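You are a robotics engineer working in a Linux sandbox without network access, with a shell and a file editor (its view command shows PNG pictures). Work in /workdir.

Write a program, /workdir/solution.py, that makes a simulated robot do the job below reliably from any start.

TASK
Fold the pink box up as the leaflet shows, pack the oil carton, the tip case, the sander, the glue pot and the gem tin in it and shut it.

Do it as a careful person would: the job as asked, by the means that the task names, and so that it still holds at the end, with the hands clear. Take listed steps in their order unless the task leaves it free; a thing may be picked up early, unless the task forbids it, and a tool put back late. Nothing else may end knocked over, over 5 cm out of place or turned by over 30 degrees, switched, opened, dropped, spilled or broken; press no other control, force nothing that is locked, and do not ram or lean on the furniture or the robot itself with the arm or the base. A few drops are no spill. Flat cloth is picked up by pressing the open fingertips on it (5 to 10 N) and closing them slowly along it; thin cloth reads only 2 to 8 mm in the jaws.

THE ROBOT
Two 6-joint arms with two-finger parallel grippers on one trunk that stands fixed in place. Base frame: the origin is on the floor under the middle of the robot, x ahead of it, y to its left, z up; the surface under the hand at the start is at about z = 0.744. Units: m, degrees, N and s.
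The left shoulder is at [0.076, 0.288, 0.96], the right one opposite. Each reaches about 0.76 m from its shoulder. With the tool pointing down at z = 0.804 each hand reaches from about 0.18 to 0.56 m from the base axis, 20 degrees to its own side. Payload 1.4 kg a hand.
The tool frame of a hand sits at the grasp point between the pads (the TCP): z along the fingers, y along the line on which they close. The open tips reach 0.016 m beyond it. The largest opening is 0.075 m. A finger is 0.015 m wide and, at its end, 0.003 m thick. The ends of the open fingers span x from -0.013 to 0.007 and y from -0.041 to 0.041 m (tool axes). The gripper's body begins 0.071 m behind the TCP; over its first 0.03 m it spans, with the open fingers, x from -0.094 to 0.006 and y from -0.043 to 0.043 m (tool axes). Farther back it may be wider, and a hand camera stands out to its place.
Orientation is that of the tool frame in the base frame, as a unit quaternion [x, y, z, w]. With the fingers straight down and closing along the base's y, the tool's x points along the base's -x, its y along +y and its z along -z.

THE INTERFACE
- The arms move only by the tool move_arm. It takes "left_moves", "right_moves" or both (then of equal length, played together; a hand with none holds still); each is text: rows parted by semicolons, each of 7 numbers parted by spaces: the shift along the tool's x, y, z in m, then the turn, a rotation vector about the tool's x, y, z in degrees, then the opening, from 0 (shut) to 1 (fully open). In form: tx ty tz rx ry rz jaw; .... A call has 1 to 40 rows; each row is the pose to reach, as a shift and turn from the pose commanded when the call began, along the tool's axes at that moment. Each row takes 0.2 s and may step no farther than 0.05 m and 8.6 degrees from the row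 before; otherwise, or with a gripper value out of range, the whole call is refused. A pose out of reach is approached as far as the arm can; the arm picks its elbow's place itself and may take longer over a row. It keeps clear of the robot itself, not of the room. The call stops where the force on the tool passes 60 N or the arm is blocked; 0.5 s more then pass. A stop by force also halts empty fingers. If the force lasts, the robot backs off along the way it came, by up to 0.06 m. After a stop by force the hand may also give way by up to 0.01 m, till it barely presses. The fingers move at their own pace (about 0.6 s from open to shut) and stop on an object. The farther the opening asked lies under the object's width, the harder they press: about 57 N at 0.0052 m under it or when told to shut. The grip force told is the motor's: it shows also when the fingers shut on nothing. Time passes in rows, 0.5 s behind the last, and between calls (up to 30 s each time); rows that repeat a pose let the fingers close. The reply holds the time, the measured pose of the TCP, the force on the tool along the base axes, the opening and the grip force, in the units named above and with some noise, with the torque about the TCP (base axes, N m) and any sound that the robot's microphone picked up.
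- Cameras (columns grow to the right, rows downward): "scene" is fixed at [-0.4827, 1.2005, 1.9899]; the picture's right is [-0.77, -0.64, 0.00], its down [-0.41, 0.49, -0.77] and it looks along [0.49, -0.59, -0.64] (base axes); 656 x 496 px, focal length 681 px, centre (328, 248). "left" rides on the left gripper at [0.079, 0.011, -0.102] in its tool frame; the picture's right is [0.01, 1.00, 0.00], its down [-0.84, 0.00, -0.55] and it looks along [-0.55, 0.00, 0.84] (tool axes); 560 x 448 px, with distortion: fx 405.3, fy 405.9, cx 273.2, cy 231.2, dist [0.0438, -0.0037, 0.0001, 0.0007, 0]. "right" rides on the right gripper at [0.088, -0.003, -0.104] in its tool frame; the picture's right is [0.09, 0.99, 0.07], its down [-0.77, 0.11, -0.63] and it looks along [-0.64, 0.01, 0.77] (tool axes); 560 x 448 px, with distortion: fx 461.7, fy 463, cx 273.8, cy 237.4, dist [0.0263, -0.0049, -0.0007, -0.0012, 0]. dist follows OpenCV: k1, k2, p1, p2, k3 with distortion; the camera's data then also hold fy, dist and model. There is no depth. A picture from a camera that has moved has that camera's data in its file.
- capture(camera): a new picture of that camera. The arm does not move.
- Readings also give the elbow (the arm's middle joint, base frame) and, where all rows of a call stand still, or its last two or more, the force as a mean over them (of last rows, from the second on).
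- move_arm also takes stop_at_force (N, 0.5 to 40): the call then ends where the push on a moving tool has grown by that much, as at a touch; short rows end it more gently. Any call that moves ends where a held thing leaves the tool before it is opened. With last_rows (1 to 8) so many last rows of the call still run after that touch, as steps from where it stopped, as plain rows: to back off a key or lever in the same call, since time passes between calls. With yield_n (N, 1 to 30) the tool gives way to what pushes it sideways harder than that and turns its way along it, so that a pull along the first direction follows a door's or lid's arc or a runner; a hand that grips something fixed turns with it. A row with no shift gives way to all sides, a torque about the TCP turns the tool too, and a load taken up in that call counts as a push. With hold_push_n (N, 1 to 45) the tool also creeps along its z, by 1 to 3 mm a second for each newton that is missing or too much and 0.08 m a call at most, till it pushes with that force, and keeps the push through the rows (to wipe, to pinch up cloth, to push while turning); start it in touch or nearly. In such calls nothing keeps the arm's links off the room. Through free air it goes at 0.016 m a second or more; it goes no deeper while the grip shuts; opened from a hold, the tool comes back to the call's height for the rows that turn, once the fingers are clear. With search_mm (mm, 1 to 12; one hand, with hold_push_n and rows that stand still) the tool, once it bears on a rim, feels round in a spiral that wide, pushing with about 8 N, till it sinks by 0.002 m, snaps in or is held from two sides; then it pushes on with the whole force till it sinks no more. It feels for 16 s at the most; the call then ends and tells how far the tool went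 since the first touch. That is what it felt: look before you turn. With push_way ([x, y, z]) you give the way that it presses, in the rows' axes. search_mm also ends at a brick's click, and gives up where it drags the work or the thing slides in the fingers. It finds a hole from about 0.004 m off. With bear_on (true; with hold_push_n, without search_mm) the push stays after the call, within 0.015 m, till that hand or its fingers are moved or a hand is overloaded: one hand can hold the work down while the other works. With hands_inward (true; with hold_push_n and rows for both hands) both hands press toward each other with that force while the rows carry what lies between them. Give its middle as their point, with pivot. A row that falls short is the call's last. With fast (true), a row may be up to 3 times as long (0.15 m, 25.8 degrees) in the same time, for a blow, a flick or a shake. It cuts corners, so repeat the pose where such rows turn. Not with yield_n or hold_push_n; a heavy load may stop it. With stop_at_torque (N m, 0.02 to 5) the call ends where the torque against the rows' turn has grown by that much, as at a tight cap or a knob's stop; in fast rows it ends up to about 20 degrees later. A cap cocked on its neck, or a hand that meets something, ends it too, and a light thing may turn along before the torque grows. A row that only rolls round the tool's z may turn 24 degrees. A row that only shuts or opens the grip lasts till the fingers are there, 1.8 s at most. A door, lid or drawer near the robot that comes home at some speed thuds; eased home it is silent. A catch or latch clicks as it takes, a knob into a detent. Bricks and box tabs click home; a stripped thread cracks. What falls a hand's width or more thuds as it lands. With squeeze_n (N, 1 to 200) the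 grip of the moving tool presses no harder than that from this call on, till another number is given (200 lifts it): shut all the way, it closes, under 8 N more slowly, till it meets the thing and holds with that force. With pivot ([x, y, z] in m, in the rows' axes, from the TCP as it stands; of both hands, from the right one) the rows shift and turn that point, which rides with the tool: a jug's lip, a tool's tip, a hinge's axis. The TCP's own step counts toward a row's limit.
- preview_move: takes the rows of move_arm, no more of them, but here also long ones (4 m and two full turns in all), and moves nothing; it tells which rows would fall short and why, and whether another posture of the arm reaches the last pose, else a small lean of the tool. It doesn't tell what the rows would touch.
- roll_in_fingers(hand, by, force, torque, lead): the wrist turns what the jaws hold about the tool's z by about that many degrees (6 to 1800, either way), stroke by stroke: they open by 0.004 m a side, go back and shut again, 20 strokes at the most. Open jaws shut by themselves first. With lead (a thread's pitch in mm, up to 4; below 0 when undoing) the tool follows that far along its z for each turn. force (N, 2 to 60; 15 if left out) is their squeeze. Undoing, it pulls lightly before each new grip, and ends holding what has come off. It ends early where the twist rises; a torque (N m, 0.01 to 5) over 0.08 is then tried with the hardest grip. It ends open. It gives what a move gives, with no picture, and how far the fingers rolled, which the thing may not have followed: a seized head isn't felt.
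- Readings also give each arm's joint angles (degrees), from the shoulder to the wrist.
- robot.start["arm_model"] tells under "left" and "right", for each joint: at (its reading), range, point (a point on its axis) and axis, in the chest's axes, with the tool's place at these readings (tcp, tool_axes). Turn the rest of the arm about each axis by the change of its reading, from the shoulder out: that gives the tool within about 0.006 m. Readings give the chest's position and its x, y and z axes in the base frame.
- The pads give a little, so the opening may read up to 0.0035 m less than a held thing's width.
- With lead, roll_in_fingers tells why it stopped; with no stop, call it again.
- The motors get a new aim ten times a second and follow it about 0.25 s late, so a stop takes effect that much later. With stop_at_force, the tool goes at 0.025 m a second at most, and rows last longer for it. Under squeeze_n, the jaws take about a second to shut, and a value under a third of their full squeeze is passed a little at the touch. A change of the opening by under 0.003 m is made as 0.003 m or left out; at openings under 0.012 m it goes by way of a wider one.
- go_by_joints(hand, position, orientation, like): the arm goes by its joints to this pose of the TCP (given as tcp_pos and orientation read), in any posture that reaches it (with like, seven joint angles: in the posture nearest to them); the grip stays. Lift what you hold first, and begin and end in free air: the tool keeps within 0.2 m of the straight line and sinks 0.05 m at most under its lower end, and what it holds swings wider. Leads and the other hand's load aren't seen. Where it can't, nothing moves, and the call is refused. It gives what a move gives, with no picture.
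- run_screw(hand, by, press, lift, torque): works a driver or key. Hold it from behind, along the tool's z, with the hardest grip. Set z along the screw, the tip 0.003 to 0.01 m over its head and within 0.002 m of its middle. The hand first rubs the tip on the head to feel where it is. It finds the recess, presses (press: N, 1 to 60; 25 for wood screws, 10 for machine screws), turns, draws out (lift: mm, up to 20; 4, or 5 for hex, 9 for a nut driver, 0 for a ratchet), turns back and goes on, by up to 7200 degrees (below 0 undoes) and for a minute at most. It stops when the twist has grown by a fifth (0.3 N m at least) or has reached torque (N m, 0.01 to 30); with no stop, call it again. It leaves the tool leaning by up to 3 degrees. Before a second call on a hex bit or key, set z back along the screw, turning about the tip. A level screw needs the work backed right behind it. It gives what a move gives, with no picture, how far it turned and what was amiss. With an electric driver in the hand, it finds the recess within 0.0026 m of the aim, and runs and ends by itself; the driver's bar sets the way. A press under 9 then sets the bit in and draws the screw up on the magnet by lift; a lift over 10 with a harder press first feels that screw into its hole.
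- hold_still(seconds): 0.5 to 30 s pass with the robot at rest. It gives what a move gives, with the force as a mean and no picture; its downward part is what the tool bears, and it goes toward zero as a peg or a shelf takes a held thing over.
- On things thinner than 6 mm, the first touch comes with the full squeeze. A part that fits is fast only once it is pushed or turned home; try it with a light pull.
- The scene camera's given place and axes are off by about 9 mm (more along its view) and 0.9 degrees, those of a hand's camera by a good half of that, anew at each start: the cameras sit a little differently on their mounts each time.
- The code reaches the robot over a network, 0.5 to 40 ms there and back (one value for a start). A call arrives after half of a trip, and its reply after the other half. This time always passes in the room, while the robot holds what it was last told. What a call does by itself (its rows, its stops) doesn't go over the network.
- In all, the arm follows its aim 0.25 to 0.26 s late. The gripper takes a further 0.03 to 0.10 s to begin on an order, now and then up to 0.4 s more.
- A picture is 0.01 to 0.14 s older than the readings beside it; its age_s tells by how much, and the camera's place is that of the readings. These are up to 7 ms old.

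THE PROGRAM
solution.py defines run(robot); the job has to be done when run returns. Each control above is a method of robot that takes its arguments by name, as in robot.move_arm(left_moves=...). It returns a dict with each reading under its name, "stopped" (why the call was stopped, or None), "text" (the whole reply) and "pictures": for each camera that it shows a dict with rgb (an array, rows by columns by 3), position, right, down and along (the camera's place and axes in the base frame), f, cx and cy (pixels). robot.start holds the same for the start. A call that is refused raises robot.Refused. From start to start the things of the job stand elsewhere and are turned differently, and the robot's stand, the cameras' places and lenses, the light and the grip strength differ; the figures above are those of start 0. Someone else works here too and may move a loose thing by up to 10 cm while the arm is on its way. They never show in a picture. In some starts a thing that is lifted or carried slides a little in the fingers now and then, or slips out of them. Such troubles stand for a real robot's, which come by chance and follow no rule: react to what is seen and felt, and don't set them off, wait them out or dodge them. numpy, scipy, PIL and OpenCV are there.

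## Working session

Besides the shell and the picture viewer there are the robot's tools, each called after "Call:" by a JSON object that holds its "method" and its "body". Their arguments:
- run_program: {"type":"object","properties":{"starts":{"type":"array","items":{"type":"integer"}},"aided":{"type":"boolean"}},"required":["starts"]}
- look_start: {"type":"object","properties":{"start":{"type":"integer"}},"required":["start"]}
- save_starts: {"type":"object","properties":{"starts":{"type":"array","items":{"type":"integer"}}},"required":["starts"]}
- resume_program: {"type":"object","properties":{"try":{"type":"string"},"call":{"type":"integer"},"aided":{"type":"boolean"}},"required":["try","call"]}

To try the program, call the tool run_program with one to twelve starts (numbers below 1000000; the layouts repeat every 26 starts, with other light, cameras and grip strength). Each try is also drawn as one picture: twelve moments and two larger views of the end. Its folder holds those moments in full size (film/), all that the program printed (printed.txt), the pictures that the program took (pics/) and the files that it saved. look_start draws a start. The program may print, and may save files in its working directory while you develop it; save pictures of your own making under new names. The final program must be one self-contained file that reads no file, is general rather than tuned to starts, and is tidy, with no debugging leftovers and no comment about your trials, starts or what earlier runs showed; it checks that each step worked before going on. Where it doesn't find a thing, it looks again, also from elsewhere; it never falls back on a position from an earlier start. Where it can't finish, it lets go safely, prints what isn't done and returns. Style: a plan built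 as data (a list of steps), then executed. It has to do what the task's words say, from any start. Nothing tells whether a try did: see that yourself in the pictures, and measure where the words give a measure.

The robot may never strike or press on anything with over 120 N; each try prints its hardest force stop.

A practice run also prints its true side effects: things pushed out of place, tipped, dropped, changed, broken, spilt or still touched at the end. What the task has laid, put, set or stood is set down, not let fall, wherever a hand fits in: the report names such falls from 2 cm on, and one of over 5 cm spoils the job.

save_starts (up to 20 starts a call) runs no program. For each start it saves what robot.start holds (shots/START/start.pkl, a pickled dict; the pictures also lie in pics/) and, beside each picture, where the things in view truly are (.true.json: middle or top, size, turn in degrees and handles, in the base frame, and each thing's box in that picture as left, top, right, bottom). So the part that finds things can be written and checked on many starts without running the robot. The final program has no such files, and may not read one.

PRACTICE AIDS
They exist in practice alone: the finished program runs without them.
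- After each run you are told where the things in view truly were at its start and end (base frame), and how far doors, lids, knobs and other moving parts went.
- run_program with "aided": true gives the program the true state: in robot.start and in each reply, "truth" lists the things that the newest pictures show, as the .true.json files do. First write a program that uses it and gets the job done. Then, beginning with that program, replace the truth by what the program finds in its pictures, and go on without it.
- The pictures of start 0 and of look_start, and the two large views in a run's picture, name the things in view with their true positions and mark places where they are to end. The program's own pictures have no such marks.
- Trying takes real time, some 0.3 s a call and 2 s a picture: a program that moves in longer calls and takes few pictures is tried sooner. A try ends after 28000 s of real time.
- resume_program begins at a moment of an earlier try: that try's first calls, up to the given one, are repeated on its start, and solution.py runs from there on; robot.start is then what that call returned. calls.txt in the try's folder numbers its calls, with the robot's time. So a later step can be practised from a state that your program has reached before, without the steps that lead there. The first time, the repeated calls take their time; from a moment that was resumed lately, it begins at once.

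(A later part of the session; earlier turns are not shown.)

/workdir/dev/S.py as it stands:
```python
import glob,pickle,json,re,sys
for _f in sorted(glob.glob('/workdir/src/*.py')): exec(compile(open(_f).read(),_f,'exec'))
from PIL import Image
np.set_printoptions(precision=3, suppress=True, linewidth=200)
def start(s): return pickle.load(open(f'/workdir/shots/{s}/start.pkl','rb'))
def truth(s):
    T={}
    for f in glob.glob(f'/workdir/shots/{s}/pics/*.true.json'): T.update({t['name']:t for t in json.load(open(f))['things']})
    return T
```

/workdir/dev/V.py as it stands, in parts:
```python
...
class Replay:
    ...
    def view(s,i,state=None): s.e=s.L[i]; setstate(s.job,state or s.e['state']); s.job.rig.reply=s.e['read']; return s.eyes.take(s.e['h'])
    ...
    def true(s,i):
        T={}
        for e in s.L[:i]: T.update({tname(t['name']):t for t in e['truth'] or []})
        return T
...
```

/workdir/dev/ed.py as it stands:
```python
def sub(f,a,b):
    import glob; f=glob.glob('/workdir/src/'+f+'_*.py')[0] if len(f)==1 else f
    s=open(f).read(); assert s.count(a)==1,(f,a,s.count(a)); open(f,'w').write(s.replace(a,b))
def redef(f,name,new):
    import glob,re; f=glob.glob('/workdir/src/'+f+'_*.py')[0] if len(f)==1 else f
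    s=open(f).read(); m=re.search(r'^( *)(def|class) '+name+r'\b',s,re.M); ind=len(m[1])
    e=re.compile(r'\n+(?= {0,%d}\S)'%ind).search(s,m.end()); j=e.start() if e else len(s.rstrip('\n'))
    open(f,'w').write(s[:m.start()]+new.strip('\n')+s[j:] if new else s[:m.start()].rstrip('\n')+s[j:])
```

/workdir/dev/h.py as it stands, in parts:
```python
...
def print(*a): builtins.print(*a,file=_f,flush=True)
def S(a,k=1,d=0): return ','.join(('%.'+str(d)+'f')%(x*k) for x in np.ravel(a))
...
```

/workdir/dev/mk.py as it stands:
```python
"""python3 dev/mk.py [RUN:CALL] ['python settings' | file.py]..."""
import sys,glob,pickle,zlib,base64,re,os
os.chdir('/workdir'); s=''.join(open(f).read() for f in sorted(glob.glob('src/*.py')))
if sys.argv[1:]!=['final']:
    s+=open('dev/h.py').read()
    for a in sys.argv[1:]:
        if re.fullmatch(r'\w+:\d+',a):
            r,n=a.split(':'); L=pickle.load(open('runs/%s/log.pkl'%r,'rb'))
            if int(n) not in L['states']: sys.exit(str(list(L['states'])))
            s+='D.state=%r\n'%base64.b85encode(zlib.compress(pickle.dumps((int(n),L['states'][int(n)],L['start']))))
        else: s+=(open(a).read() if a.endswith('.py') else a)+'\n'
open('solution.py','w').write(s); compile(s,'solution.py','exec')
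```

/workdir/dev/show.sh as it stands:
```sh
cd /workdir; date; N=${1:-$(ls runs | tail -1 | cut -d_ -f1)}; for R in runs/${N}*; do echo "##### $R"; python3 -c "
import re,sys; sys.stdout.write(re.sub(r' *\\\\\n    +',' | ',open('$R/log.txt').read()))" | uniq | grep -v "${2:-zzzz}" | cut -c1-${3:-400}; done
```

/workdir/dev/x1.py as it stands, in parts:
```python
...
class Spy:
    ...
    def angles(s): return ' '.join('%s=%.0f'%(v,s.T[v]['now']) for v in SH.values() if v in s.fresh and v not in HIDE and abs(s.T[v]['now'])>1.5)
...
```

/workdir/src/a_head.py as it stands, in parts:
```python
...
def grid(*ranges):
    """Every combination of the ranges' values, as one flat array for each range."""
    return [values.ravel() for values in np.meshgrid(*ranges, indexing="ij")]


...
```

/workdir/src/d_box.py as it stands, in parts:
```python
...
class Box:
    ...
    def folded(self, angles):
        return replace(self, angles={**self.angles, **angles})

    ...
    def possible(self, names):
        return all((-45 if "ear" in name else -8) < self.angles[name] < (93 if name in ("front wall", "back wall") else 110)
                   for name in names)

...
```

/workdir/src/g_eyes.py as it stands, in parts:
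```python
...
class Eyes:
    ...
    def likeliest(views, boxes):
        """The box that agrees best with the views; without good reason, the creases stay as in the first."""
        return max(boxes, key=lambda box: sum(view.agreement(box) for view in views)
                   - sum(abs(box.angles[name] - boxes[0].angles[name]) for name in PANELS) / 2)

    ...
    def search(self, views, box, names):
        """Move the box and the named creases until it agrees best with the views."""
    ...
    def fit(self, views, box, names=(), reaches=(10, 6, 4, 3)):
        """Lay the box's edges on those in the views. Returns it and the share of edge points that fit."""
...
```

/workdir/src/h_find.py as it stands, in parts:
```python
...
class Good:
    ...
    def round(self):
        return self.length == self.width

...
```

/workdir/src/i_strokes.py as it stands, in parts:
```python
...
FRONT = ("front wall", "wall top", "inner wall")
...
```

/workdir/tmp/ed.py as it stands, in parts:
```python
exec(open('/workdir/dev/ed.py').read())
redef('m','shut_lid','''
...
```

Call:
{"method": "resume_program", "body": {"try": "097_start33", "call": 278, "aided": true}}

```text
start 33: the program ran to its end; ended at 511 s after 223 calls; force stops 0; side effects: none; picture: runs/098_start33/film.png
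truly, at the start (base frame, m): pink box middle [0.393, 0.118, 0.743], turned -94.0 degrees; oil carton middle [0.419, -0.286, 0.761], turned 7.0 degrees; pink box inside top [0.395, 0.118, 0.745], turned -94.0 degrees; tip case middle [0.385, -0.242, 0.76], turned 12.0 degrees; sander middle [0.383, -0.169, 0.76], turned -157.0 degrees; glue pot middle [0.345, -0.136, 0.76], turned 142.0 degrees; gem tin middle [0.349, -0.086, 0.76], turned -23.0 degrees; kit goods board middle [0.37, -0.194, 0.746], turned -163.0 degrees; pink box right front ear middle [0.282, 0.005, 0.743], turned to -0.0 degrees (shut 90.0, open 0.0); pink box wall top middle [0.265, 0.127, 0.743], turned to -0.0 degrees (shut 90.0, open 0.0); pink box front wall middle [0.293, 0.125, 0.743], turned to -0.0 degrees (shut 90.0, open 0.0); pink box inner wall middle [0.238, 0.129, 0.743], turned to -0.0 degrees (shut 90.0, open 0.0); pink box right side middle [0.384, -0.002, 0.743], turned to 0.0 degrees (shut 90.0, open 0.0); pink box right back ear middle [0.484, -0.01, 0.743], turned to 0.0 degrees (shut 90.0, open 0.0); pink box left front ear middle [0.3, 0.246, 0.743], turned to -0.0 degrees (shut 90.0, open 0.0); pink box back wall middle [0.494, 0.11, 0.743], turned to -0.0 degrees (shut 90.0, open 0.0)
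truly, at the end (base frame, m): pink box middle [0.416, 0.091, 0.743], turned -89.0 degrees; oil carton middle [0.419, -0.286, 0.761], turned 7.0 degrees; pink box inside top [0.418, 0.091, 0.745], turned -89.0 degrees; tip case middle [0.385, -0.242, 0.76], turned 12.0 degrees; sander middle [0.383, -0.169, 0.76], turned -157.0 degrees; glue pot middle [0.345, -0.136, 0.76], turned 142.0 degrees; gem tin middle [0.349, -0.086, 0.76], turned -23.0 degrees; pink box left side middle [0.414, 0.187, 0.767], turned to 89.7 degrees (shut 90.0, open 0.0); pink box right side middle [0.418, -0.005, 0.767], turned to 91.5 degrees (shut 90.0, open 0.0); pink box wall top middle [0.342, 0.089, 0.791], turned to 86.2 degrees (shut 90.0, open 0.0); pink box left front ear middle [0.341, 0.157, 0.767], turned to 89.6 degrees (shut 90.0, open 0.0); pink box left back ear middle [0.487, 0.162, 0.767], turned to 91.2 degrees (shut 90.0, open 0.0); pink box right back ear middle [0.49, 0.023, 0.766], turned to 91.5 degrees (shut 90.0, open 0.0); pink box inner wall middle [0.346, 0.089, 0.768], turned to 92.9 degrees (shut 90.0, open 0.0); pink box front wall middle [0.339, 0.089, 0.767], turned to 89.4 degrees (shut 90.0, open 0.0); pink box back wall middle [0.517, 0.093, 0.743], turned to -0.0 degrees (shut 90.0, open 0.0)
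truly, parts that move: pink box right front ear turns from 90 (shut) to 0 (open) degrees: -0 at the start, -21.4 to 172 on the way, 92 at the end; pink box wall top turns from 90 (shut) to 0 (open) degrees: -0 at the start, -0 to 98.4 on the way, 86.2 at the end; pink box front wall turns from 90 (shut) to 0 (open) degrees: -0 at the start, -7.3 to 91.3 on the way, 89.4 at the end; pink box inner wall turns from 90 (shut) to 0 (open) degrees: -0 at the start, -0 to 111.1 on the way, 92.9 at the end; pink box right side turns from 90 (shut) to 0 (open) degrees: 0 at the start, 0 to 143.8 on the way, 91.5 at the end; pink box right back ear turns from 90 (shut) to 0 (open) degrees: 0 at the start, -21.4 to 172 on the way, 91.5 at the end; pink box left front ear turns from 90 (shut) to 0 (open) degrees: -0 at the start, -27.9 to 172 on the way, 89.6 at the end; pink box back wall turns from 90 (shut) to 0 (open) degrees: -0 at the start, -1.2 to 1.3 on the way, -0 at the end
```

```bash
cd /workdir && bash dev/show.sh
```

```text
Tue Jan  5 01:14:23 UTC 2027
##### runs/098_start33
== front wall #278 t396 cpu1
 > front #278
  .stand left 0.2,- rej7 1s
    290 r 10,-99,22 e-0,-0,-2 g34.1 RS=85 LFE=97 RFE=92 LBE=92 RBE=92
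    293 r 10,-99,22 e0,-0,-3 g2.1 
    296 r 10,-96,22 e0,-1,-6 g2.0 RS=90
  glance v9 0.90 (423,100,0) d 6,-3,-1,-1.7 LS=83/? RS=91/90 LFE=94/97 RFE=91/92 LBE=95/92 RBE=92/92
    302 r 10,-96,62 e2,-1,-0 g2.0 RS=79
    305 l -173,20,77 e-1,-1,-1 g44.7 
    308 l -171,20,10 e-1,-1,0 g44.7 FW=-4
    311 l -155,20,8 e-11,-3,1 g44.8 FW=-7 IW=5
    314 l -150,20,8 e6,-6,5 g44.8 LS=83 FW=-1 IW=1
    317 r 10,-96,22 e3,-6,-7 g2.0 RS=91 FW=5 WT=3
    320 l -148,20,10 e8,-4,3 g45.1 
    323 l -144,20,24 e10,-3,6 g45.1 FW=11 WT=8 IW=7
    326 l -136,20,40 e10,-3,6 g45.1 FW=18 WT=12 IW=11
    329 l -120,20,61 e8,-3,4 g44.9 FW=32
    332 l -99,20,77 e4,-3,1 g44.9 FW=45
    335 l -74,20,85 e-2,-3,0 g44.9 FW=59
    338 l -50,20,84 e2,-4,3 g44.8 FW=81 WT=7 IW=6
    341 l -98,20,71 e-2,0,0 g44.7 FW=51 WT=3 IW=3
    344 l -133,20,50 e-1,-1,3 g44.7 FW=38
    347 l -155,20,106 e-0,-1,1 g44.7 
    350 r 10,-99,22 e-0,-1,-2 g2.0 RS=86
    353 r 10,-99,22 e-1,-1,-1 g34.0 
    356 r 10,-104,77 e-1,1,1 g34.0 
  look v50 0.90 (423,96,-0) d 6,-4,-1,-1.2 LS=83/83 RS=85/85 FW=39/37
 > front #361
  .stand left 0.3,- rej7 2s
    373 r 10,-99,22 e-1,-1,-2 g33.8 
    376 r 10,-99,22 e-2,-2,-6 g2.1 
    379 r 10,-96,22 e-2,-2,-9 g2.0 RS=90
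  glance v59 0.91 (423,92,-1) d 5,-4,-1,-1.6 RS=92/90
    385 l -174,0,88 e-1,-1,-1 g0.0 
    388 l -159,0,38 e-1,0,-1 g0.0 
    391 l -147,0,52 e2,-4,3 g0.0 FW=45
    394 l -115,0,78 e8,-6,6 g0.0 FW=70
    397 l -82,-0,86 e5,-3,1 g0.0 FW=89
    400 l -64,0,83 e3,-3,1 g0.0 WT=16 IW=12
    403 l -64,0,73 e5,-1,3 g19.5 WT=31
    406 l -65,0,61 e5,-2,4 g40.4 WT=46
    409 l -65,0,48 e5,-2,3 g55.2 LS=85 WT=69
    412 l -66,-0,38 e5,-1,3 g55.3 LS=90 WT=89
    415 l -70,0,29 e-2,-0,-3 g55.4 LFE=93 WT=98 IW=40
    418 l -66,0,27 e2,-3,0 g17.8 IW=61
    421 l -72,0,27 e7,-3,0 g17.5 WT=96 IW=64
    424 l -74,0,27 e-2,-2,2 g12.9 LFE=90 WT=68 IW=104
    427 l -74,0,27 e-1,-0,1 g8.8 IW=111
  !! 428 heard: click, click
    430 l -74,0,27 e10,-1,-0 g13.0 WT=89 IW=91
    433 l -84,0,27 e12,-2,2 g21.2 WT=81 IW=98
    436 l -84,0,24 e13,-2,6 g21.3 
    439 l -74,0,27 e4,-3,4 g13.1 WT=86 IW=94
    442 l -74,0,27 e4,-2,3 g8.8 WT=95 IW=85
    445 l -74,0,27 e9,-0,2 g13.0 
    448 l -84,0,27 e13,-3,3 g21.8 WT=86 IW=93
    451 l -84,0,24 e13,-2,6 g21.8 
    454 l -74,0,27 e4,-2,4 g13.2 WT=92 IW=89
    457 l -74,0,27 e3,-1,3 g8.7 WT=95 IW=85
    460 l -74,0,27 e8,0,2 g12.9 
    463 l -84,0,27 e12,-2,2 g21.9 WT=87 IW=92
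    466 l -84,0,24 e13,-2,7 g21.9 
    469 l -74,0,27 e4,-3,4 g13.1 WT=91 IW=89
    472 l -74,0,27 e4,-2,3 g8.8 WT=95 IW=85
    475 l -74,0,27 e9,0,2 g12.9 
    478 l -84,0,27 e12,-2,2 g21.8 WT=86 IW=93
    481 l -84,0,24 e14,-2,5 g21.8 
    484 l -111,0,27 e9,-1,1 g75.0 
    487 l -111,0,90 e1,2,1 g75.0 
    490 r 10,-99,22 e-1,-3,-3 g2.0 
    493 r 10,-99,22 e0,-2,-1 g34.0 
    496 r 10,-103,77 e1,-2,1 g34.0 
  look v138 0.92 (419,87,-0) d 3,-4,-1,-1.4 LS=90/90 LFE=90/90 LBE=90/91 FW=90/89 WT=90/86 IW=90/93
== end #501 t511 cpu6
```

```bash
cd /workdir && python3 dev/mk.py 097_start28:311 'D.verbose=("front",); D.snap=("scene","hand"); D.tries=1; D.stop="back wall"'
```

```text
(no output)
```

Call:
{"method": "resume_program", "body": {"try": "097_start28", "call": 311, "aided": true}}

```text
start 28: the program ran to its end; ended at 559 s after 195 calls; force stops 0; side effects: none; picture: runs/099_start28/film.png
truly, at the start (base frame, m): pink box middle [0.451, 0.2, 0.741], turned -82.0 degrees; oil carton middle [0.339, -0.073, 0.757], turned -93.0 degrees; pink box inside top [0.452, 0.2, 0.742], turned -82.0 degrees; tip case middle [0.419, -0.074, 0.756], turned -98.0 degrees; sander middle [0.466, -0.109, 0.757], turned 50.0 degrees; glue pot middle [0.517, -0.117, 0.757], turned -18.0 degrees; gem tin middle [0.552, -0.155, 0.757], turned -85.0 degrees; pink box inner wall middle [0.297, 0.179, 0.741], turned to -0.0 degrees (shut 90.0, open 0.0); pink box wall top middle [0.324, 0.183, 0.741], turned to -0.0 degrees (shut 90.0, open 0.0); pink box right front ear middle [0.365, 0.067, 0.741], turned to -0.0 degrees (shut 90.0, open 0.0); pink box front wall middle [0.351, 0.187, 0.741], turned to -0.0 degrees (shut 90.0, open 0.0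); pink box right side middle [0.467, 0.08, 0.741], turned to 0.0 degrees (shut 90.0, open 0.0); pink box left front ear middle [0.333, 0.306, 0.741], turned to -0.0 degrees (shut 90.0, open 0.0); pink box left side middle [0.435, 0.32, 0.741], turned to 0.0 degrees (shut 90.0, open 0.0); kit goods board middle [0.461, -0.094, 0.744], turned 76.0 degrees; pink box right back ear middle [0.566, 0.094, 0.741], turned to 0.0 degrees (shut 90.0, open 0.0)
truly, at the end (base frame, m): pink box middle [0.462, 0.117, 0.741], turned -90.0 degrees; oil carton middle [0.339, -0.073, 0.757], turned -93.0 degrees; pink box inside top [0.464, 0.117, 0.742], turned -90.0 degrees; tip case middle [0.419, -0.074, 0.756], turned -98.0 degrees; sander middle [0.466, -0.109, 0.757], turned 50.0 degrees; glue pot middle [0.517, -0.117, 0.757], turned -18.0 degrees; gem tin middle [0.552, -0.155, 0.757], turned -85.0 degrees; pink box inner wall middle [0.355, 0.117, 0.809], turned to 1.4 degrees (shut 90.0, open 0.0); pink box left front ear middle [0.392, 0.189, 0.769], turned to 97.2 degrees (shut 90.0, open 0.0); pink box wall top middle [0.356, 0.117, 0.782], turned to 35.7 degrees (shut 90.0, open 0.0); pink box right front ear middle [0.39, 0.046, 0.768], turned to 92.6 degrees (shut 90.0, open 0.0); pink box front wall middle [0.37, 0.117, 0.76], turned to 52.1 degrees (shut 90.0, open 0.0); pink box left side middle [0.461, 0.218, 0.765], turned to 80.8 degrees (shut 90.0, open 0.0); pink box right side middle [0.463, 0.018, 0.765], turned to 82.7 degrees (shut 90.0, open 0.0); pink box left back ear middle [0.534, 0.191, 0.769], turned to 91.8 degrees (shut 90.0, open 0.0); kit goods board middle [0.461, -0.094, 0.744], turned 76.0 degrees
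truly, parts that move: pink box inner wall turns from 90 (shut) to 0 (open) degrees: -0 at the start, -5.2 to 8.4 on the way, 1.4 at the end; pink box wall top turns from 90 (shut) to 0 (open) degrees: -0 at the start, -0 to 106.5 on the way, 35.7 at the end; pink box right front ear turns from 90 (shut) to 0 (open) degrees: -0 at the start, -22 to 172 on the way, 92.6 at the end; pink box front wall turns from 90 (shut) to 0 (open) degrees: -0 at the start, -7.7 to 92.4 on the way, 52.1 at the end; pink box right side turns from 90 (shut) to 0 (open) degrees: 0 at the start, 0 to 144.1 on the way, 82.7 at the end; pink box left front ear turns from 90 (shut) to 0 (open) degrees: -0 at the start, -20.2 to 172 on the way, 97.2 at the end; pink box left side turns from 90 (shut) to 0 (open) degrees: 0 at the start, 0 to 143.4 on the way, 80.8 at the end; pink box right back ear turns from 90 (shut) to 0 (open) degrees: 0 at the start, -21.9 to 172 on the way, 91.8 at the end
```

```bash
cd /workdir && bash dev/show.sh | head -60
```

```text
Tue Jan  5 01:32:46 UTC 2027
##### runs/099_start28
== front wall #311 t445 cpu1
 > front #311
  .stand right 0.5,0.3 rej0 1s
    317 l 10,100,22 e-1,1,-2 g34.0 LS=82 LFE=97 RFE=92 LBE=92 RBE=92 FW=22 WT=34
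    320 l 10,100,22 e-1,-0,-2 g2.0 
    323 l 10,96,22 e1,1,-6 g2.0 LS=89
  glance v9 0.75 (459,116,1) d -6,2,-0,-0.4 LS=89/89 RS=87/85 LFE=98/97 RFE=91/92 LBE=94/92 RBE=92/92 FW=42/22 WT=0/34
    329 r -170,0,96 e-1,-0,-1 g0.0 RS=85
    332 r -155,0,46 e-0,-2,-2 g0.0 
    335 r -142,0,59 e3,1,2 g0.0 FW=30 WT=36
    338 r -115,-0,78 e3,-1,1 g0.0 FW=46 WT=43 IW=3
    341 r -82,-0,86 e6,-1,1 g0.0 FW=64 WT=54 IW=5
    344 r -64,-0,83 e11,-2,-0 g0.0 FW=80
    347 r -64,0,73 e13,-3,2 g20.1 WT=62
    350 r -65,0,61 e11,-1,9 g39.8 WT=72 IW=8
    353 r -65,0,48 e17,-3,16 g54.4 FW=70 WT=90
    356 r -65,0,48 e14,-4,11 g54.1 RS=90 FW=65 WT=100
    359 r -65,0,48 e12,-6,9 g54.1 
    362 r -65,0,48 e9,-7,6 g54.1 LFE=94
    365 r -65,0,48 e8,-7,5 g54.1 IW=5
    368 r -65,0,48 e3,-7,3 g54.1 LFE=88 FW=60 WT=103
    371 r -66,0,38 e5,-5,13 g54.1 
    374 r -66,0,38 e3,-8,6 g54.1 
    377 r -66,0,38 e2,-7,6 g54.1 
    380 r -66,0,38 e2,-7,6 g54.1 
    383 r -66,0,38 e1,-7,6 g54.1 FW=57
    386 r -66,0,38 e1,-7,6 g54.1 
    389 r -66,0,38 e1,-7,5 g54.1 WT=106
    392 r -66,0,38 e0,-7,5 g54.1 
    395 r -70,0,29 e-31,-17,-25 g54.4 RS=85 RFE=86 FW=18 WT=66 IW=1
    398 r -67,-0,27 e-12,-11,12 g3.7 RFE=89 FW=87 WT=14 IW=-5
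    401 r -71,0,27 e-7,-10,13 g3.4 
    404 r -73,-0,27 e-11,-12,12 g3.1 FW=77 WT=6 IW=-2
    407 r -73,-0,27 e-6,-12,12 g3.1 FW=88
    410 r -73,-0,27 e-0,-12,11 g5.1 LFE=138 RFE=115 FW=92 WT=23
    413 r -84,-0,27 e-10,-8,2 g22.4 LFE=97 RFE=93 FW=53 WT=51 IW=2
    416 r -84,-0,24 e-15,-8,-1 g22.4 FW=39
    419 r -73,-0,27 e-14,-9,9 g4.1 FW=72 WT=8 IW=-5
    422 r -73,-0,27 e-6,-8,11 g3.7 FW=84
    425 r -73,-0,27 e0,-7,11 g5.4 LFE=153 RFE=119 FW=92 WT=22
    428 r -84,-0,27 e-9,-5,5 g22.4 LFE=97 RFE=93 FW=54 WT=46 IW=2
    431 r -84,-0,24 e-16,-5,0 g22.4 FW=39
    434 r -73,-0,27 e-10,-5,11 g2.7 FW=77 WT=2
    437 r -73,-0,27 e-3,-5,11 g2.4 FW=89
    440 r -73,-0,27 e0,-4,12 g5.1 LFE=156 RFE=116 FW=92 WT=22 IW=-3
    443 r -84,-0,27 e-10,-3,4 g22.1 LFE=97 RFE=93 FW=54 WT=49 IW=3
    446 r -84,-0,24 e-13,-4,3 g22.1 FW=44
    449 r -73,-0,27 e-13,-4,10 g4.1 FW=72 WT=6 IW=-4
    452 r -73,-0,27 e-6,-4,11 g3.7 FW=84
    455 r -73,-0,27 e0,-3,12 g5.1 LFE=140 RFE=108 FW=92 WT=22
    458 r -84,-0,27 e-9,-1,5 g22.4 LFE=97 RFE=93 FW=55 WT=48 IW=2
    461 r -84,-0,24 e-13,-2,3 g22.4 FW=44
    464 r -73,-0,27 e-11,-3,11 g3.1 FW=76 WT=4 IW=-3
    467 r -73,-0,27 e-4,-2,12 g3.1 FW=88
    470 r -73,-0,27 e0,-1,12 g5.1 RS=83 LFE=156 RFE=112 FW=92 WT=21
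    473 r -84,-0,27 e-8,-0,5 g21.8 LFE=97 RFE=93 FW=55 WT=49 IW=3
    476 r -84,-0,24 e-13,-2,3 g21.8 FW=45
    479 r -111,-0,27 e2,0,3 g74.8 FW=56 WT=52
```

```bash
cd /workdir && python3 dev/mk.py 097_start32:268 'D.verbose=("front",); D.snap=("scene","hand"); D.tries=1; D.stop="back wall"'
```

```text
(no output)
```

Call:
{"method": "resume_program", "body": {"try": "097_start32", "call": 268, "aided": true}}

```text
start 32: the program ran to its end; ended at 476 s after 159 calls; force stops 0; side effects: none; picture: runs/100_start32/film.png
truly, at the start (base frame, m): pink box middle [0.398, 0.118, 0.749], turned -105.0 degrees; oil carton middle [0.387, -0.199, 0.767], turned -55.0 degrees; pink box inside top [0.4, 0.118, 0.751], turned -105.0 degrees; tip case middle [0.44, -0.146, 0.766], turned -24.0 degrees; sander middle [0.358, -0.243, 0.767], turned -49.0 degrees; glue pot middle [0.333, -0.284, 0.766], turned 0.0 degrees; kit goods board middle [0.363, -0.219, 0.753], turned -51.0 degrees; pink box right front ear middle [0.267, 0.029, 0.749], turned to -0.0 degrees (shut 90.0, open 0.0); pink box right side middle [0.366, 0.002, 0.749], turned to 0.0 degrees (shut 90.0, open 0.0); pink box front wall middle [0.301, 0.145, 0.749], turned to -0.0 degrees (shut 90.0, open 0.0); pink box wall top middle [0.275, 0.152, 0.749], turned to -0.0 degrees (shut 90.0, open 0.0); pink box inner wall middle [0.249, 0.16, 0.749], turned to 0.0 degrees (shut 90.0, open 0.0); pink box right back ear middle [0.463, -0.025, 0.749], turned to 0.0 degrees (shut 90.0, open 0.0); pink box back wall middle [0.495, 0.091, 0.749], turned to -0.0 degrees (shut 90.0, open 0.0); pink t-shirt middle [0.634, -0.318, 0.792], its own corners (two of the hem, then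 the upper outer ends) [[0.54, -0.319, 0.751], [0.645, -0.3, 0.75], [0.544, -0.441, 0.76], [0.569, -0.253, 0.749]], the middle of its top edge [0.741, -0.357, 0.753], 12% lying open; pink box left front ear middle [0.332, 0.262, 0.749], turned to -0.0 degrees (shut 90.0, open 0.0)
truly, at the end (base frame, m): pink box middle [0.42, 0.062, 0.75], turned -81.0 degrees; oil carton middle [0.387, -0.199, 0.767], turned -55.0 degrees; pink box inside top [0.422, 0.063, 0.751], turned -81.0 degrees; tip case middle [0.44, -0.146, 0.766], turned -24.0 degrees; sander middle [0.358, -0.243, 0.767], turned -49.0 degrees; glue pot middle [0.333, -0.284, 0.766], turned 0.0 degrees; gem tin middle [0.237, -0.274, 0.767], turned 65.0 degrees; pink box inner wall middle [0.339, 0.05, 0.8], turned to 61.0 degrees (shut 90.0, open 0.0); pink box wall top middle [0.316, 0.046, 0.791], turned to 52.5 degrees (shut 90.0, open 0.0); pink box left front ear middle [0.337, 0.121, 0.777], turned to 89.5 degrees (shut 90.0, open 0.0); pink box right front ear middle [0.357, -0.017, 0.775], turned to 87.6 degrees (shut 90.0, open 0.0); pink box front wall middle [0.33, 0.049, 0.769], turned to 52.0 degrees (shut 90.0, open 0.0); pink box left side middle [0.405, 0.161, 0.774], turned to 83.1 degrees (shut 90.0, open 0.0); pink box right side middle [0.435, -0.035, 0.774], turned to 86.0 degrees (shut 90.0, open 0.0); pink box left back ear middle [0.48, 0.145, 0.777], turned to 93.4 degrees (shut 90.0, open 0.0); kit goods board middle [0.363, -0.219, 0.753], turned -51.0 degrees
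truly, parts that move: pink box right front ear turns from 90 (shut) to 0 (open) degrees: -0 at the start, -25.8 to 172 on the way, 87.6 at the end; pink box right side turns from 90 (shut) to 0 (open) degrees: 0 at the start, 0 to 145.4 on the way, 86 at the end; pink box front wall turns from 90 (shut) to 0 (open) degrees: -0 at the start, -1.1 to 90.8 on the way, 52 at the end; pink box wall top turns from 90 (shut) to 0 (open) degrees: -0 at the start, -0 to 97.8 on the way, 52.5 at the end; pink box inner wall turns from 90 (shut) to 0 (open) degrees: 0 at the start, 0 to 110.2 on the way, 61 at the end; pink box right back ear turns from 90 (shut) to 0 (open) degrees: 0 at the start, -25.7 to 172 on the way, 92.2 at the end; pink box back wall turns from 90 (shut) to 0 (open) degrees: -0 at the start, -0.9 to 0.8 on the way, -0 at the end; pink box left front ear turns from 90 (shut) to 0 (open) degrees: -0 at the start, -22.7 to 172 on the way, 89.5 at the end
```

```bash
cd /workdir && bash dev/show.sh | head -45
```

```text
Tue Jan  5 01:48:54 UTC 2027
##### runs/100_start32
== front wall #268 t381 cpu1
 > front #268
  .stand right 0.3,0.3 rej0 1s
    274 l 10,99,22 e-1,3,-1 g33.9 LS=83 LFE=92 RFE=92 LBE=93 RBE=92 FW=38
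    277 l 10,99,22 e-3,0,-2 g2.0 
    280 l 10,96,22 e-1,1,-4 g2.0 LS=90
  glance v9 0.74 (426,58,9) d 4,-4,-1,0.1 LS=87/90 RS=84/86 LFE=90/92 RFE=89/92 LBE=94/93 RBE=94/92 FW=39/38
    286 r -174,-20,88 e1,0,1 g0.0 RS=86
    289 r -159,-20,38 e0,-2,-1 g0.0 
    292 r -147,-20,53 e4,0,3 g0.0 FW=46
    295 r -115,-20,78 e7,2,5 g0.0 FW=68 WT=3 IW=3
    298 r -82,-20,86 e6,-1,-0 g0.0 FW=89
    301 r -64,-20,83 e1,-1,-0 g0.0 WT=14 IW=11
    304 r -64,-20,73 e1,-2,2 g19.7 RFE=95 WT=26
    307 r -65,-20,61 e3,-1,1 g40.0 WT=47
    310 r -65,-20,48 e4,-1,-0 g54.8 WT=70
    313 r -66,-20,38 e3,-0,-1 g55.1 RS=90 WT=91
    316 r -70,-20,29 e-1,0,-3 g55.1 WT=98 IW=30
    319 r -67,-20,27 e1,0,0 g17.7 RFE=90 IW=59
    322 r -72,-20,27 e5,1,1 g17.1 
    325 r -74,-20,27 e3,1,3 g13.0 WT=74 IW=96
    328 r -74,-20,27 e4,-0,2 g11.6 IW=100
    331 r -74,-20,27 e4,-1,4 g14.8 WT=68 IW=109
    334 r -85,-20,27 e16,2,5 g22.3 WT=73 IW=80
    337 r -84,-20,24 e15,2,9 g22.3 IW=76
    340 r -74,-20,27 e3,2,5 g12.8 WT=76 IW=94
    343 r -74,-20,27 e4,0,4 g11.6 WT=73 IW=98
    346 r -74,-20,27 e3,0,7 g11.9 WT=70 IW=110
    349 r -85,-20,27 e17,3,4 g21.5 IW=82
    352 r -84,-20,24 e16,2,7 g21.7 IW=79
    355 r -74,-20,27 e3,2,3 g13.0 WT=75 IW=96
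    358 r -74,-20,27 e5,1,3 g11.3 WT=72 IW=99
    361 r -74,-20,27 e4,0,5 g15.1 
    364 r -85,-20,27 e16,3,6 g22.6 IW=83
    367 r -84,-20,24 e16,2,7 g22.6 IW=79
    370 r -74,-20,27 e3,2,3 g12.8 WT=74 IW=97
    373 r -74,-20,27 e5,1,4 g11.3 WT=71 IW=100
    376 r -74,-20,27 e5,1,6 g15.1 
    379 r -85,-20,27 e17,2,3 g21.5 IW=84
    382 r -84,-20,24 e16,2,8 g21.5 WT=69 IW=80
    385 r -74,-20,27 e4,2,3 g12.8 WT=74 IW=98
    388 r -74,-20,27 e5,1,3 g11.0 WT=71 IW=101
    391 r -74,-20,27 e4,0,5 g14.5 WT=68 IW=107
```

```bash
cd /workdir && cat > tmp/f1.py <<'E'
import pickle,sys,numpy as np
L=pickle.load(open('runs/%s/log.pkl'%sys.argv[1],'rb'))['log']; a,b=int(sys.argv[2]),int(sys.argv[3])
T={}
for i,e in enumerate(L):
    for t in e['truth'] or []: T[t['name'].replace('pink box ','')]=t
    if a<=e['n']<=b and e['h']!='scene':
        F,W,I=[T[k]['now'] for k in('front wall','wall top','inner wall')]
        c=np.radians(np.cumsum([F,W,I])); p=np.array([-np.cos(c),np.sin(c)])@[48,6.7,51]
        print(i,e['n'],F,W,I,'tip',p.round(1),[T[k]['now'] for k in('left side','right side','left front ear','right front ear')],'tilt',T['pink box']['tilt'],e['read'][e['h']+'_grip_force'],e['read'][e['h']+'_gripper_width'])
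E
python3 tmp/f1.py 100_start32 316 348; python3 tmp/f1.py 098_start33 418 445; cat dev/V.py | head -30
```

```text
30 316 90.5 97.8 30.5 tip [46.8 15.1] [90.4, 90.4, 92.0, 92.8] tilt 0 0.8 0.0551
32 319 90.0 97.7 59.3 tip [26.6  0.2] [90.3, 90.4, 92.0, 90.5] tilt 0 53.9 0.0177
34 322 89.4 96.5 61.6 tip [25.7  0.2] [90.1, 90.4, 92.0, 89.6] tilt 0 53.8 0.0171
36 325 88.8 73.7 96.1 tip [15.5  0. ] [90.1, 89.6, 92.0, 89.5] tilt 0 54.3 0.013
38 328 90.4 71.5 100.0 tip [13.9 -0.4] [90.1, 88.4, 92.0, 90.5] tilt 0 54.4 0.0116
40 331 90.6 68.4 109.4 tip [ 8.2 -0.6] [90.0, 88.4, 92.0, 90.8] tilt 0 51.5 0.0148
42 334 87.6 72.7 80.3 tip [29.3  5.8] [90.1, 88.2, 92.0, 89.4] tilt 0 1.4 0.0223
44 337 87.1 70.5 76.3 tip [33.8  9.3] [90.1, 88.2, 92.0, 89.3] tilt 0 1.0 0.0223
46 340 88.8 75.6 94.5 tip [15.3 -0.3] [90.3, 88.4, 92.0, 89.5] tilt 0 53.5 0.0128
48 343 90.3 72.7 97.7 tip [14.9 -0.4] [90.2, 88.3, 92.0, 90.9] tilt 0 54.3 0.0116
50 346 90.5 69.8 110.2 tip [ 6.3 -0.7] [90.1, 88.2, 92.0, 90.0] tilt 0 53.8 0.0119
82 418 89.0 97.3 61.2 tip [25.3  0.1] [90.9, 90.5, 90.3, 92.0] tilt 0 60.2 0.0178
84 421 88.7 95.7 63.8 tip [24.5  0.1] [90.8, 90.5, 90.3, 92.0] tilt 0 57.8 0.0175
86 424 89.1 67.6 103.8 tip [13.8  0.3] [90.5, 90.3, 89.6, 92.0] tilt 0 59.9 0.0129
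88 427 90.0 69.0 111.1 tip [ 6.2 -0.6] [88.3, 90.3, 89.6, 92.0] tilt 0 59.9 0.0088
90 430 90.6 89.3 91.4 tip [ 6. -3.] [89.0, 90.4, 90.0, 92.0] tilt 0 60.4 0.013
92 433 89.5 81.0 98.1 tip [ 7.4 -1.9] [89.1, 90.6, 89.6, 92.0] tilt 0 0.1 0.0212
94 436 89.5 81.0 98.1 tip [ 7.4 -1.9] [89.1, 90.7, 89.6, 92.0] tilt 0 0.7 0.0213
96 439 89.4 86.1 94.4 tip [ 6.3 -2.5] [89.1, 90.6, 89.6, 92.0] tilt 0 49.1 0.0131
98 442 89.5 95.1 85.4 tip [ 6.3 -3.5] [89.7, 90.5, 89.6, 92.0] tilt 0 59.8 0.0088
100 445 90.6 94.2 86.4 tip [ 6.1 -3.6] [89.8, 90.5, 90.0, 92.0] tilt 0 60.0 0.013
exec(open('/workdir/dev/S.py').read()); import time,os
_h=open('/workdir/dev/h.py').read(); exec(_h[_h.index('def S('):_h.index('class Spy')])
class Replay:
    def __init__(s,run):
        run=glob.glob('/workdir/runs/'+run)[0]; P=pickle.load(open(run+'/log.pkl','rb')); s.L,s.start,s.states=P['log'],P['start'],P['states']; s.job=Job(s); s.eyes=s.job.eyes
        s.files={c:sorted((f for f in glob.glob(run+'/pics/*_%s.png'%c) if '/000_' not in f),key=lambda f:int(os.path.basename(f).split('_')[0])) for c in Eyes.CAMERAS}
        for c in Eyes.CAMERAS:
            E=[e for e in s.L if e['h']==c]
            for e,f in zip(E[::-1],s.files[c][::-1]) if len(s.files[c])>=len(E) else zip(E,s.files[c]): e['file']=f
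    def capture(s,camera): return {'pictures':{camera:{**s.e['pic'],'rgb':np.array(Image.open(s.e['file']).convert('RGB'))}}}
    def view(s,i,state=None): s.e=s.L[i]; setstate(s.job,state or s.e['state']); s.job.rig.reply=s.e['read']; return s.eyes.take(s.e['h'])
    def after(s,i): return s.states.get(s.L[i-1]['n']) or (s.L[i]['state'] if i<len(s.L) else s.states[max(s.states)])
    def true(s,i):
        T={}
        for e in s.L[:i]: T.update({tname(t['name']):t for t in e['truth'] or []})
        return T
def overlay(v,box):
    im=v.rgb.copy(); im[v.free==0]=im[v.free==0]//2+np.array([0,40,0],np.uint8)
    for n,flat,nr in v.edges(box):
        at=v.pixels(box.place(n,flat)); m=v.nearest_edge(at,nr,3)
        for a,e in zip(at,m): cv2.circle(im,tuple(np.round(a).astype(int)),1,(0,0,255) if abs(e)<1.6 else (255,255,0),-1)
    return im
def mont(ims,cols,sc=1,out='/workdir/tmp/a.png',size=(560,448)):
    ims=[cv2.resize(i,(int(size[0]*sc),int(size[1]*sc)),interpolation=cv2.INTER_AREA) for i in ims]; ims+=[0*ims[0]]*(-len(ims)%cols)
    if os.path.exists(out): os.remove(out)
    Image.fromarray(np.vstack([np.hstack(ims[i:i+cols]) for i in range(0,len(ims),cols)])).save(out)
if sys.argv[0].endswith('V.py'):   # V.py RUN cols scale idx... (raw pictures; 'oN' = overlay of the three views before N)
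    R=Replay(sys.argv[1]); ims=[]
    for a in sys.argv[4:]:
        if a[0]=='o':
```

```bash
cd /workdir && cat src/g_eyes.py; cat dev/ed.py
```

```text
def screws(axes, points):
    """Motions that turn about these axes, as shift of the origin and turn."""
    return np.c_[np.cross(points, axes), axes]


class Eyes:
    """Takes pictures and fits the box to them. Each fit also improves what is known of the cameras.

    A camera's errors: six joint offsets (rad), shift (m) and turn (rad) on its mount, shift of
    the arm's foot, and the width (pixels) by which pink bleeds over an edge."""

    CAMERAS = (*HANDS, "scene")
    ENOUGH = 0.45  # share of the edges that a good fit explains
    HAND_ERRORS = np.r_[0.015, 0.02, 0.02, 0.035, 0.035, 0.035, [0.004] * 3, [0.006] * 3, [0.004] * 3, 0.5]
    SCENE_ERRORS = np.r_[[0.001] * 6, [0.008] * 3, [0.01] * 3, [0.001] * 3, 0.5]
    JITTER = np.r_[0.0015, 0.002, 0.002, 0.004, 0.004, 0.004, [0.0003] * 3, [0.0005] * 6, 0.3]  # anew in each picture

    def __init__(self, rig):
        self.rig, self.mount = rig, {}
        for camera in self.CAMERAS:
            picture = rig.robot.start["pictures"][camera]
            place, axes = rig.reading(camera) if camera in HANDS else (np.zeros(3), np.eye(3))
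            lens = unrotvec(rotvec(np.array([picture["right"], picture["down"], picture["along"]]).T))
            self.mount[camera] = (picture["position"] - place) @ axes, axes.T @ lens
        self.known = np.r_[np.zeros(48), TABLE]  # the cameras' errors, then the table's height
        self.weights = np.diag(np.r_[self.HAND_ERRORS, self.HAND_ERRORS, self.SCENE_ERRORS, 0.008] ** -2)
        self.level = {}  # for each camera, the pinkness that parts card from table

    def errors(self, camera):
        return slice(16 * self.CAMERAS.index(camera), 16 * self.CAMERAS.index(camera) + 16)

    def seat(self, view, errors):
        """Give a view the pose that these errors mean; return the motion that each of them makes."""
        place, axes, joints = np.zeros(3), np.eye(3), np.zeros((6, 6))
        if view.camera in HANDS:
            arm, q = self.rig.arm[view.camera], view.q + np.degrees(errors[:6])
            (place, axes), joints = arm.forward(q), screws(*arm.hinges(q))
            place = place - arm.shift
        shift, turn = self.mount[view.camera]
        view.place, view.axes = place + errors[12:15] + axes @ (shift + errors[6:9]), axes @ unrotvec(errors[9:12]) @ turn
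        return np.vstack([joints, np.c_[axes.T, np.zeros((3, 3))], screws(axes.T, view.place), np.eye(3, 6)])

    def take(self, camera):
        rig = self.rig
        picture = rig.robot.capture(camera=camera)["pictures"][camera]
        view = View(camera, picture, rig.joints(camera) if camera in HANDS else None)
        self.seat(view, self.known[self.errors(camera)])
        for h in HANDS:
            view.hide(rig.arm[h].balls(rig.joints(h) + rig.offset[h], rig.gap(h) / OPENING))
        self.tint(view)
        return view

    def tint(self, view):
        """Mark a view's pixels from 1 for card to -1 for anything else."""
        level = self.level.get(view.camera)
        if level is None:
            x, y = grid(np.arange(0.3, 0.8, 0.01), np.arange(-0.4, 0.5, 0.01))
            pixels = view.pixels(np.c_[x, y, np.full(len(x), self.known[-1])])
            values = view.sample(view.pink, pixels)[view.sample(view.free, pixels) > 0]
            level = np.percentile(values, 20) + 0.06 if len(values) else 0.06
        view.card = np.clip((view.pink - level) / 0.06, -1, 1).astype(np.float32)

    def see_fingertips(self, hand, views):
        """Correct a camera's seat by where its pictures show the tips of the open fingers."""
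        view, mount = copy(views[0]), slice(self.errors(hand).start + 6, self.errors(hand).start + 12)
        brightest = np.exp(np.max([v.logs.mean(2) for v in views], 0))

        def expected(errors, z=0.016):
            view.place, view.axes = self.mount[hand][0] + errors[:3], unrotvec(errors[3:]) @ self.mount[hand][1]
            return view.pixels(np.array([[0.0055, side * 0.0397, z] for side in (1, -1)]))

        seen, span = [], np.arange(-40, 40, 0.5)
        for at, root in zip(expected(self.known[mount]), expected(self.known[mount], 0)):
            window = at + span[:, None, None] * unit(at - root) + span[:, None] * (unit(at - root) @ [[0, 1], [-1, 0]])
            shades = view.sample(brightest, window, 1)
            parts = cv2.connectedComponents(np.uint8(shades < np.percentile(shades, [1, 70]).mean()))[1]
            finger = parts == np.bincount(parts[0], parts[0] > 0).argmax()
            top = np.flatnonzero(finger.sum(1) > 2).max(initial=0)
            if not (6 < top < len(span) - 3 and 0 < finger[top - 6].sum() < 36):
                return
            seen += list(window[top, round(np.flatnonzero(finger[top - 6]).mean())])
        rows = np.zeros((4, len(self.known)))
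        rows[:, mount] = approx_fprime(self.known[mount], lambda errors: expected(errors).ravel(), 1e-5)
        self.weights += rows.T @ rows
        self.known += np.linalg.solve(self.weights, rows.T @ (seen - expected(self.known[mount]).ravel()))

    def learn_levels(self, views, box):
        for camera in {view.camera for view in views}:
            inside, outside = [], []
            for view in (view for view in views if view.camera == camera):
                near = cv2.blur((view.render(box) > 0).astype(np.float32), (9, 9))
                around = cv2.dilate(near, np.ones((25, 25))) > 0.01
                inside += list(view.pink[(near > 0.99) & (view.free > 0)][::7])
                outside += list(view.pink[around & (near < 0.01) & (view.free > 0)][::3])
            if min(len(inside), len(outside)) > 200:
                self.level[camera] = 0.55 * np.percentile(inside, 25) + 0.45 * np.percentile(outside, 70)

    @staticmethod
    def likeliest(views, boxes):
        """The box that agrees best with the views; without good reason, the creases stay as in the first."""
        return max(boxes, key=lambda box: sum(view.agreement(box) for view in views)
                   - sum(abs(box.angles[name] - boxes[0].angles[name]) for name in PANELS) / 2)

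    def scan(self, views, box, name):
        tries = [box.folded({name: angle}) for angle in range(-40, 110, 5)]
        return self.likeliest(views, [box] + [b for b in tries if b.possible([name])])

    def relocate(self, views, box):
        """Roughly where a box has got to that was moved far."""
        shifts = np.arange(-0.12, 0.13, 0.03)
        return self.likeliest(views, [box.nudged(by, ()) for by in zip(*grid(shifts, shifts, range(-60, 61, 15)))])

    def search(self, views, box, names):
        """Move the box and the named creases until it agrees best with the views."""
        steps = np.diag([0.002, 0.002, 1] + [2] * len(names))
        pairs = [steps[3 + k] - steps[3 + names.index(PANELS[name].parent)]
                 for k, name in enumerate(names) if PANELS[name].parent in names]
        for size in (8, 4, 2, 1):
            for name in names if size > 2 else ():
                box = self.scan(views, box, name)
            for _ in range(4):
                before = box
                for step in (*steps, *pairs):
                    tries = [box.nudged(sign * size * step, names) for sign in (1, -1)]
                    box = self.likeliest(views, [box] + [b for b in tries if b.possible(names)])
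                if box is before:
                    break
        return box

    def fit(self, views, box, names=(), reaches=(10, 6, 4, 3)):
        """Lay the box's edges on those in the views. Returns it and the share of edge points that fit."""
        start = np.r_[self.known, np.zeros(3 + len(names) + 16 * len(views))]
        prior = block_diag(self.weights, np.diag(np.r_[0.02, 0.02, 5.0, [6] * len(names), np.tile(self.JITTER, len(views))] ** -2))
        state, own = start.copy(), 52 + len(names)

        def current():
            return replace(box, origin=np.r_[box.origin[:2], state[48] + CARD / 2]).nudged(state[49:own], names)

        for reach in reaches:
            now, rows, misses = current(), [np.zeros((0, len(state)))], [np.zeros(0)]
            creases = {n: screws([now.frame(n)[0] @ PANELS[n].hinge], now.place(n, PANELS[n].crease))[0] for n in names}
            for k, view in enumerate(views):
                lasting, passing = self.errors(view.camera), slice(own + 16 * k, own + 16 * k + 16)
                errors = state[lasting] + state[passing]
                motions = np.zeros((len(state), 7))
                motions[lasting] = motions[passing] = block_diag(-self.seat(view, errors), 1)
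                motions[48:51, :3] = Z, X, Y
                motions[51, :6] = np.radians(screws([Z], now.origin))
                for name, flat, normals in view.edges(now):
                    for i, crease in enumerate(names):
                        motions[52 + i, :6] = np.radians(creases[crease]) * (crease in lineage(name))
                    points = now.place(name, flat)
                    at = view.pixels(points)
                    slope = ((view.pixels(points[:, None] + 1e-4 * np.eye(3)) - at[:, None]) * normals[:, None]).sum(2) / 1e-4
                    rows.append(np.c_[slope, np.cross(points, slope), np.ones(len(at))] @ motions.T)
                    misses.append(view.nearest_edge(at + errors[15] * normals, normals, reach))
            rows, misses = np.vstack(rows), np.concatenate(misses)
            count, rows, misses = len(rows), rows[np.isfinite(misses)], misses[np.isfinite(misses)]
            step = np.zeros(len(state))
            for scale in (reach, reach / 2, reach / 3, reach / 4):
                trust = 3 / reach ** 2 / (1 + ((misses - rows @ step) / scale) ** 2)
                weights = prior + rows.T @ (trust[:, None] * rows)
                step = np.linalg.solve(weights, rows.T @ (trust * misses) + prior @ (start - state))
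            state += step
        share = (np.abs(misses - rows @ step) < 1.5).sum() / max(count, 40)
        if share > self.ENOUGH:
            self.known, self.weights = state[:49], np.linalg.inv(np.linalg.inv(weights)[:49, :49])
            for h in HANDS:
                errors = self.known[self.errors(h)]
                self.rig.offset[h], self.rig.arm[h].shift = np.degrees(errors[:6]), errors[12:15]
        return current(), share
def sub(f,a,b):
    import glob; f=glob.glob('/workdir/src/'+f+'_*.py')[0] if len(f)==1 else f
    s=open(f).read(); assert s.count(a)==1,(f,a,s.count(a)); open(f,'w').write(s.replace(a,b))
def redef(f,name,new):
    import glob,re; f=glob.glob('/workdir/src/'+f+'_*.py')[0] if len(f)==1 else f
    s=open(f).read(); m=re.search(r'^( *)(def|class) '+name+r'\b',s,re.M); ind=len(m[1])
    e=re.compile(r'\n+(?= {0,%d}\S)'%ind).search(s,m.end()); j=e.start() if e else len(s.rstrip('\n'))
    open(f,'w').write(s[:m.start()]+new.strip('\n')+s[j:] if new else s[:m.start()].rstrip('\n')+s[j:])
```

```bash
cd /workdir && cat > tmp/e1.py <<'E'
exec(open('/workdir/dev/ed.py').read())
redef('g','scan','''
    def scan(self, views, box, *names):
        tries = [box.folded(dict(zip(names, angles))) for angles in zip(*grid(*[range(-45, 110, 5 * len(names))] * len(names)))]
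        return self.likeliest(views, [box] + [b for b in tries if b.possible(names)])
''')
sub('g','''        for size in (8, 4, 2, 1):
            for name in''','''        if names == FRONT:
            box = self.scan(views, box, *names)
        for size in (8, 4, 2, 1):
            for name in''')
E
python3 tmp/e1.py; cat > tmp/f2.py <<'E'
exec(open('/workdir/dev/V.py').read())
for run,idx in (('097_start28',(124,130,136,142)),('097_start32',(112,118,124,130,136)),('097_start33',(121,130)),('097_start45',(127,133)),('097_start46',(121,)),('097_start27',(130,)),('097_start30',(139,))):
    R=Replay(run)
    for i in idx:
        V=[R.view(k) for k in range(i-3,i)]; T=R.true(i); t=time.time()
        b=R.eyes.search(V,R.job.box,FRONT); b,s=R.eyes.fit(V,b,sorted({*FRONT,*R.job.loose}))
        print(run,i,'%.2f'%s,S([b.angles[k] for k in FRONT]),'/',S([T[k]['now'] for k in FRONT]),'%.1fs'%(time.time()-t))
E
cat dev/S.py | head -5; python3 tmp/f2.py
```

```text
import glob,pickle,json,re,sys
for _f in sorted(glob.glob('/workdir/src/*.py')): exec(compile(open(_f).read(),_f,'exec'))
from PIL import Image
np.set_printoptions(precision=3, suppress=True, linewidth=200)
def start(s): return pickle.load(open(f'/workdir/shots/{s}/start.pkl','rb'))
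097_start28 124 0.85 24,16,19 / 22,34,1 2.2s
097_start28 130 0.89 50,66,-6 / 52,57,1 2.0s
097_start28 136 0.82 37,67,-5 / 39,58,3 2.1s
097_start28 142 0.86 38,73,12 / 39,58,31 2.3s
097_start32 112 0.80 34,14,-6 / 38,1,1 2.0s
097_start32 118 0.80 51,50,64 / 52,54,62 2.0s
097_start32 124 0.80 47,35,6 / 50,21,17 2.0s
097_start32 130 0.77 11,27,17 / 15,19,22 2.3s
097_start32 136 0.79 8,48,0 / 12,23,23 2.2s
097_start33 121 0.89 0,-14,21 / 1,1,1 2.2s
097_start33 130 0.89 13,8,12 / 9,24,-0 2.1s
097_start45 127 0.78 18,-4,32 / 17,25,1 2.0s
097_start45 133 0.77 46,13,13 / 47,23,-0 2.1s
097_start46 121 0.80 40,-3,4 / 38,1,1 2.1s
097_start27 130 0.76 35,-11,11 / 34,1,1 2.0s
097_start30 139 0.80 33,5,-1 / 34,1,1 2.2s
```

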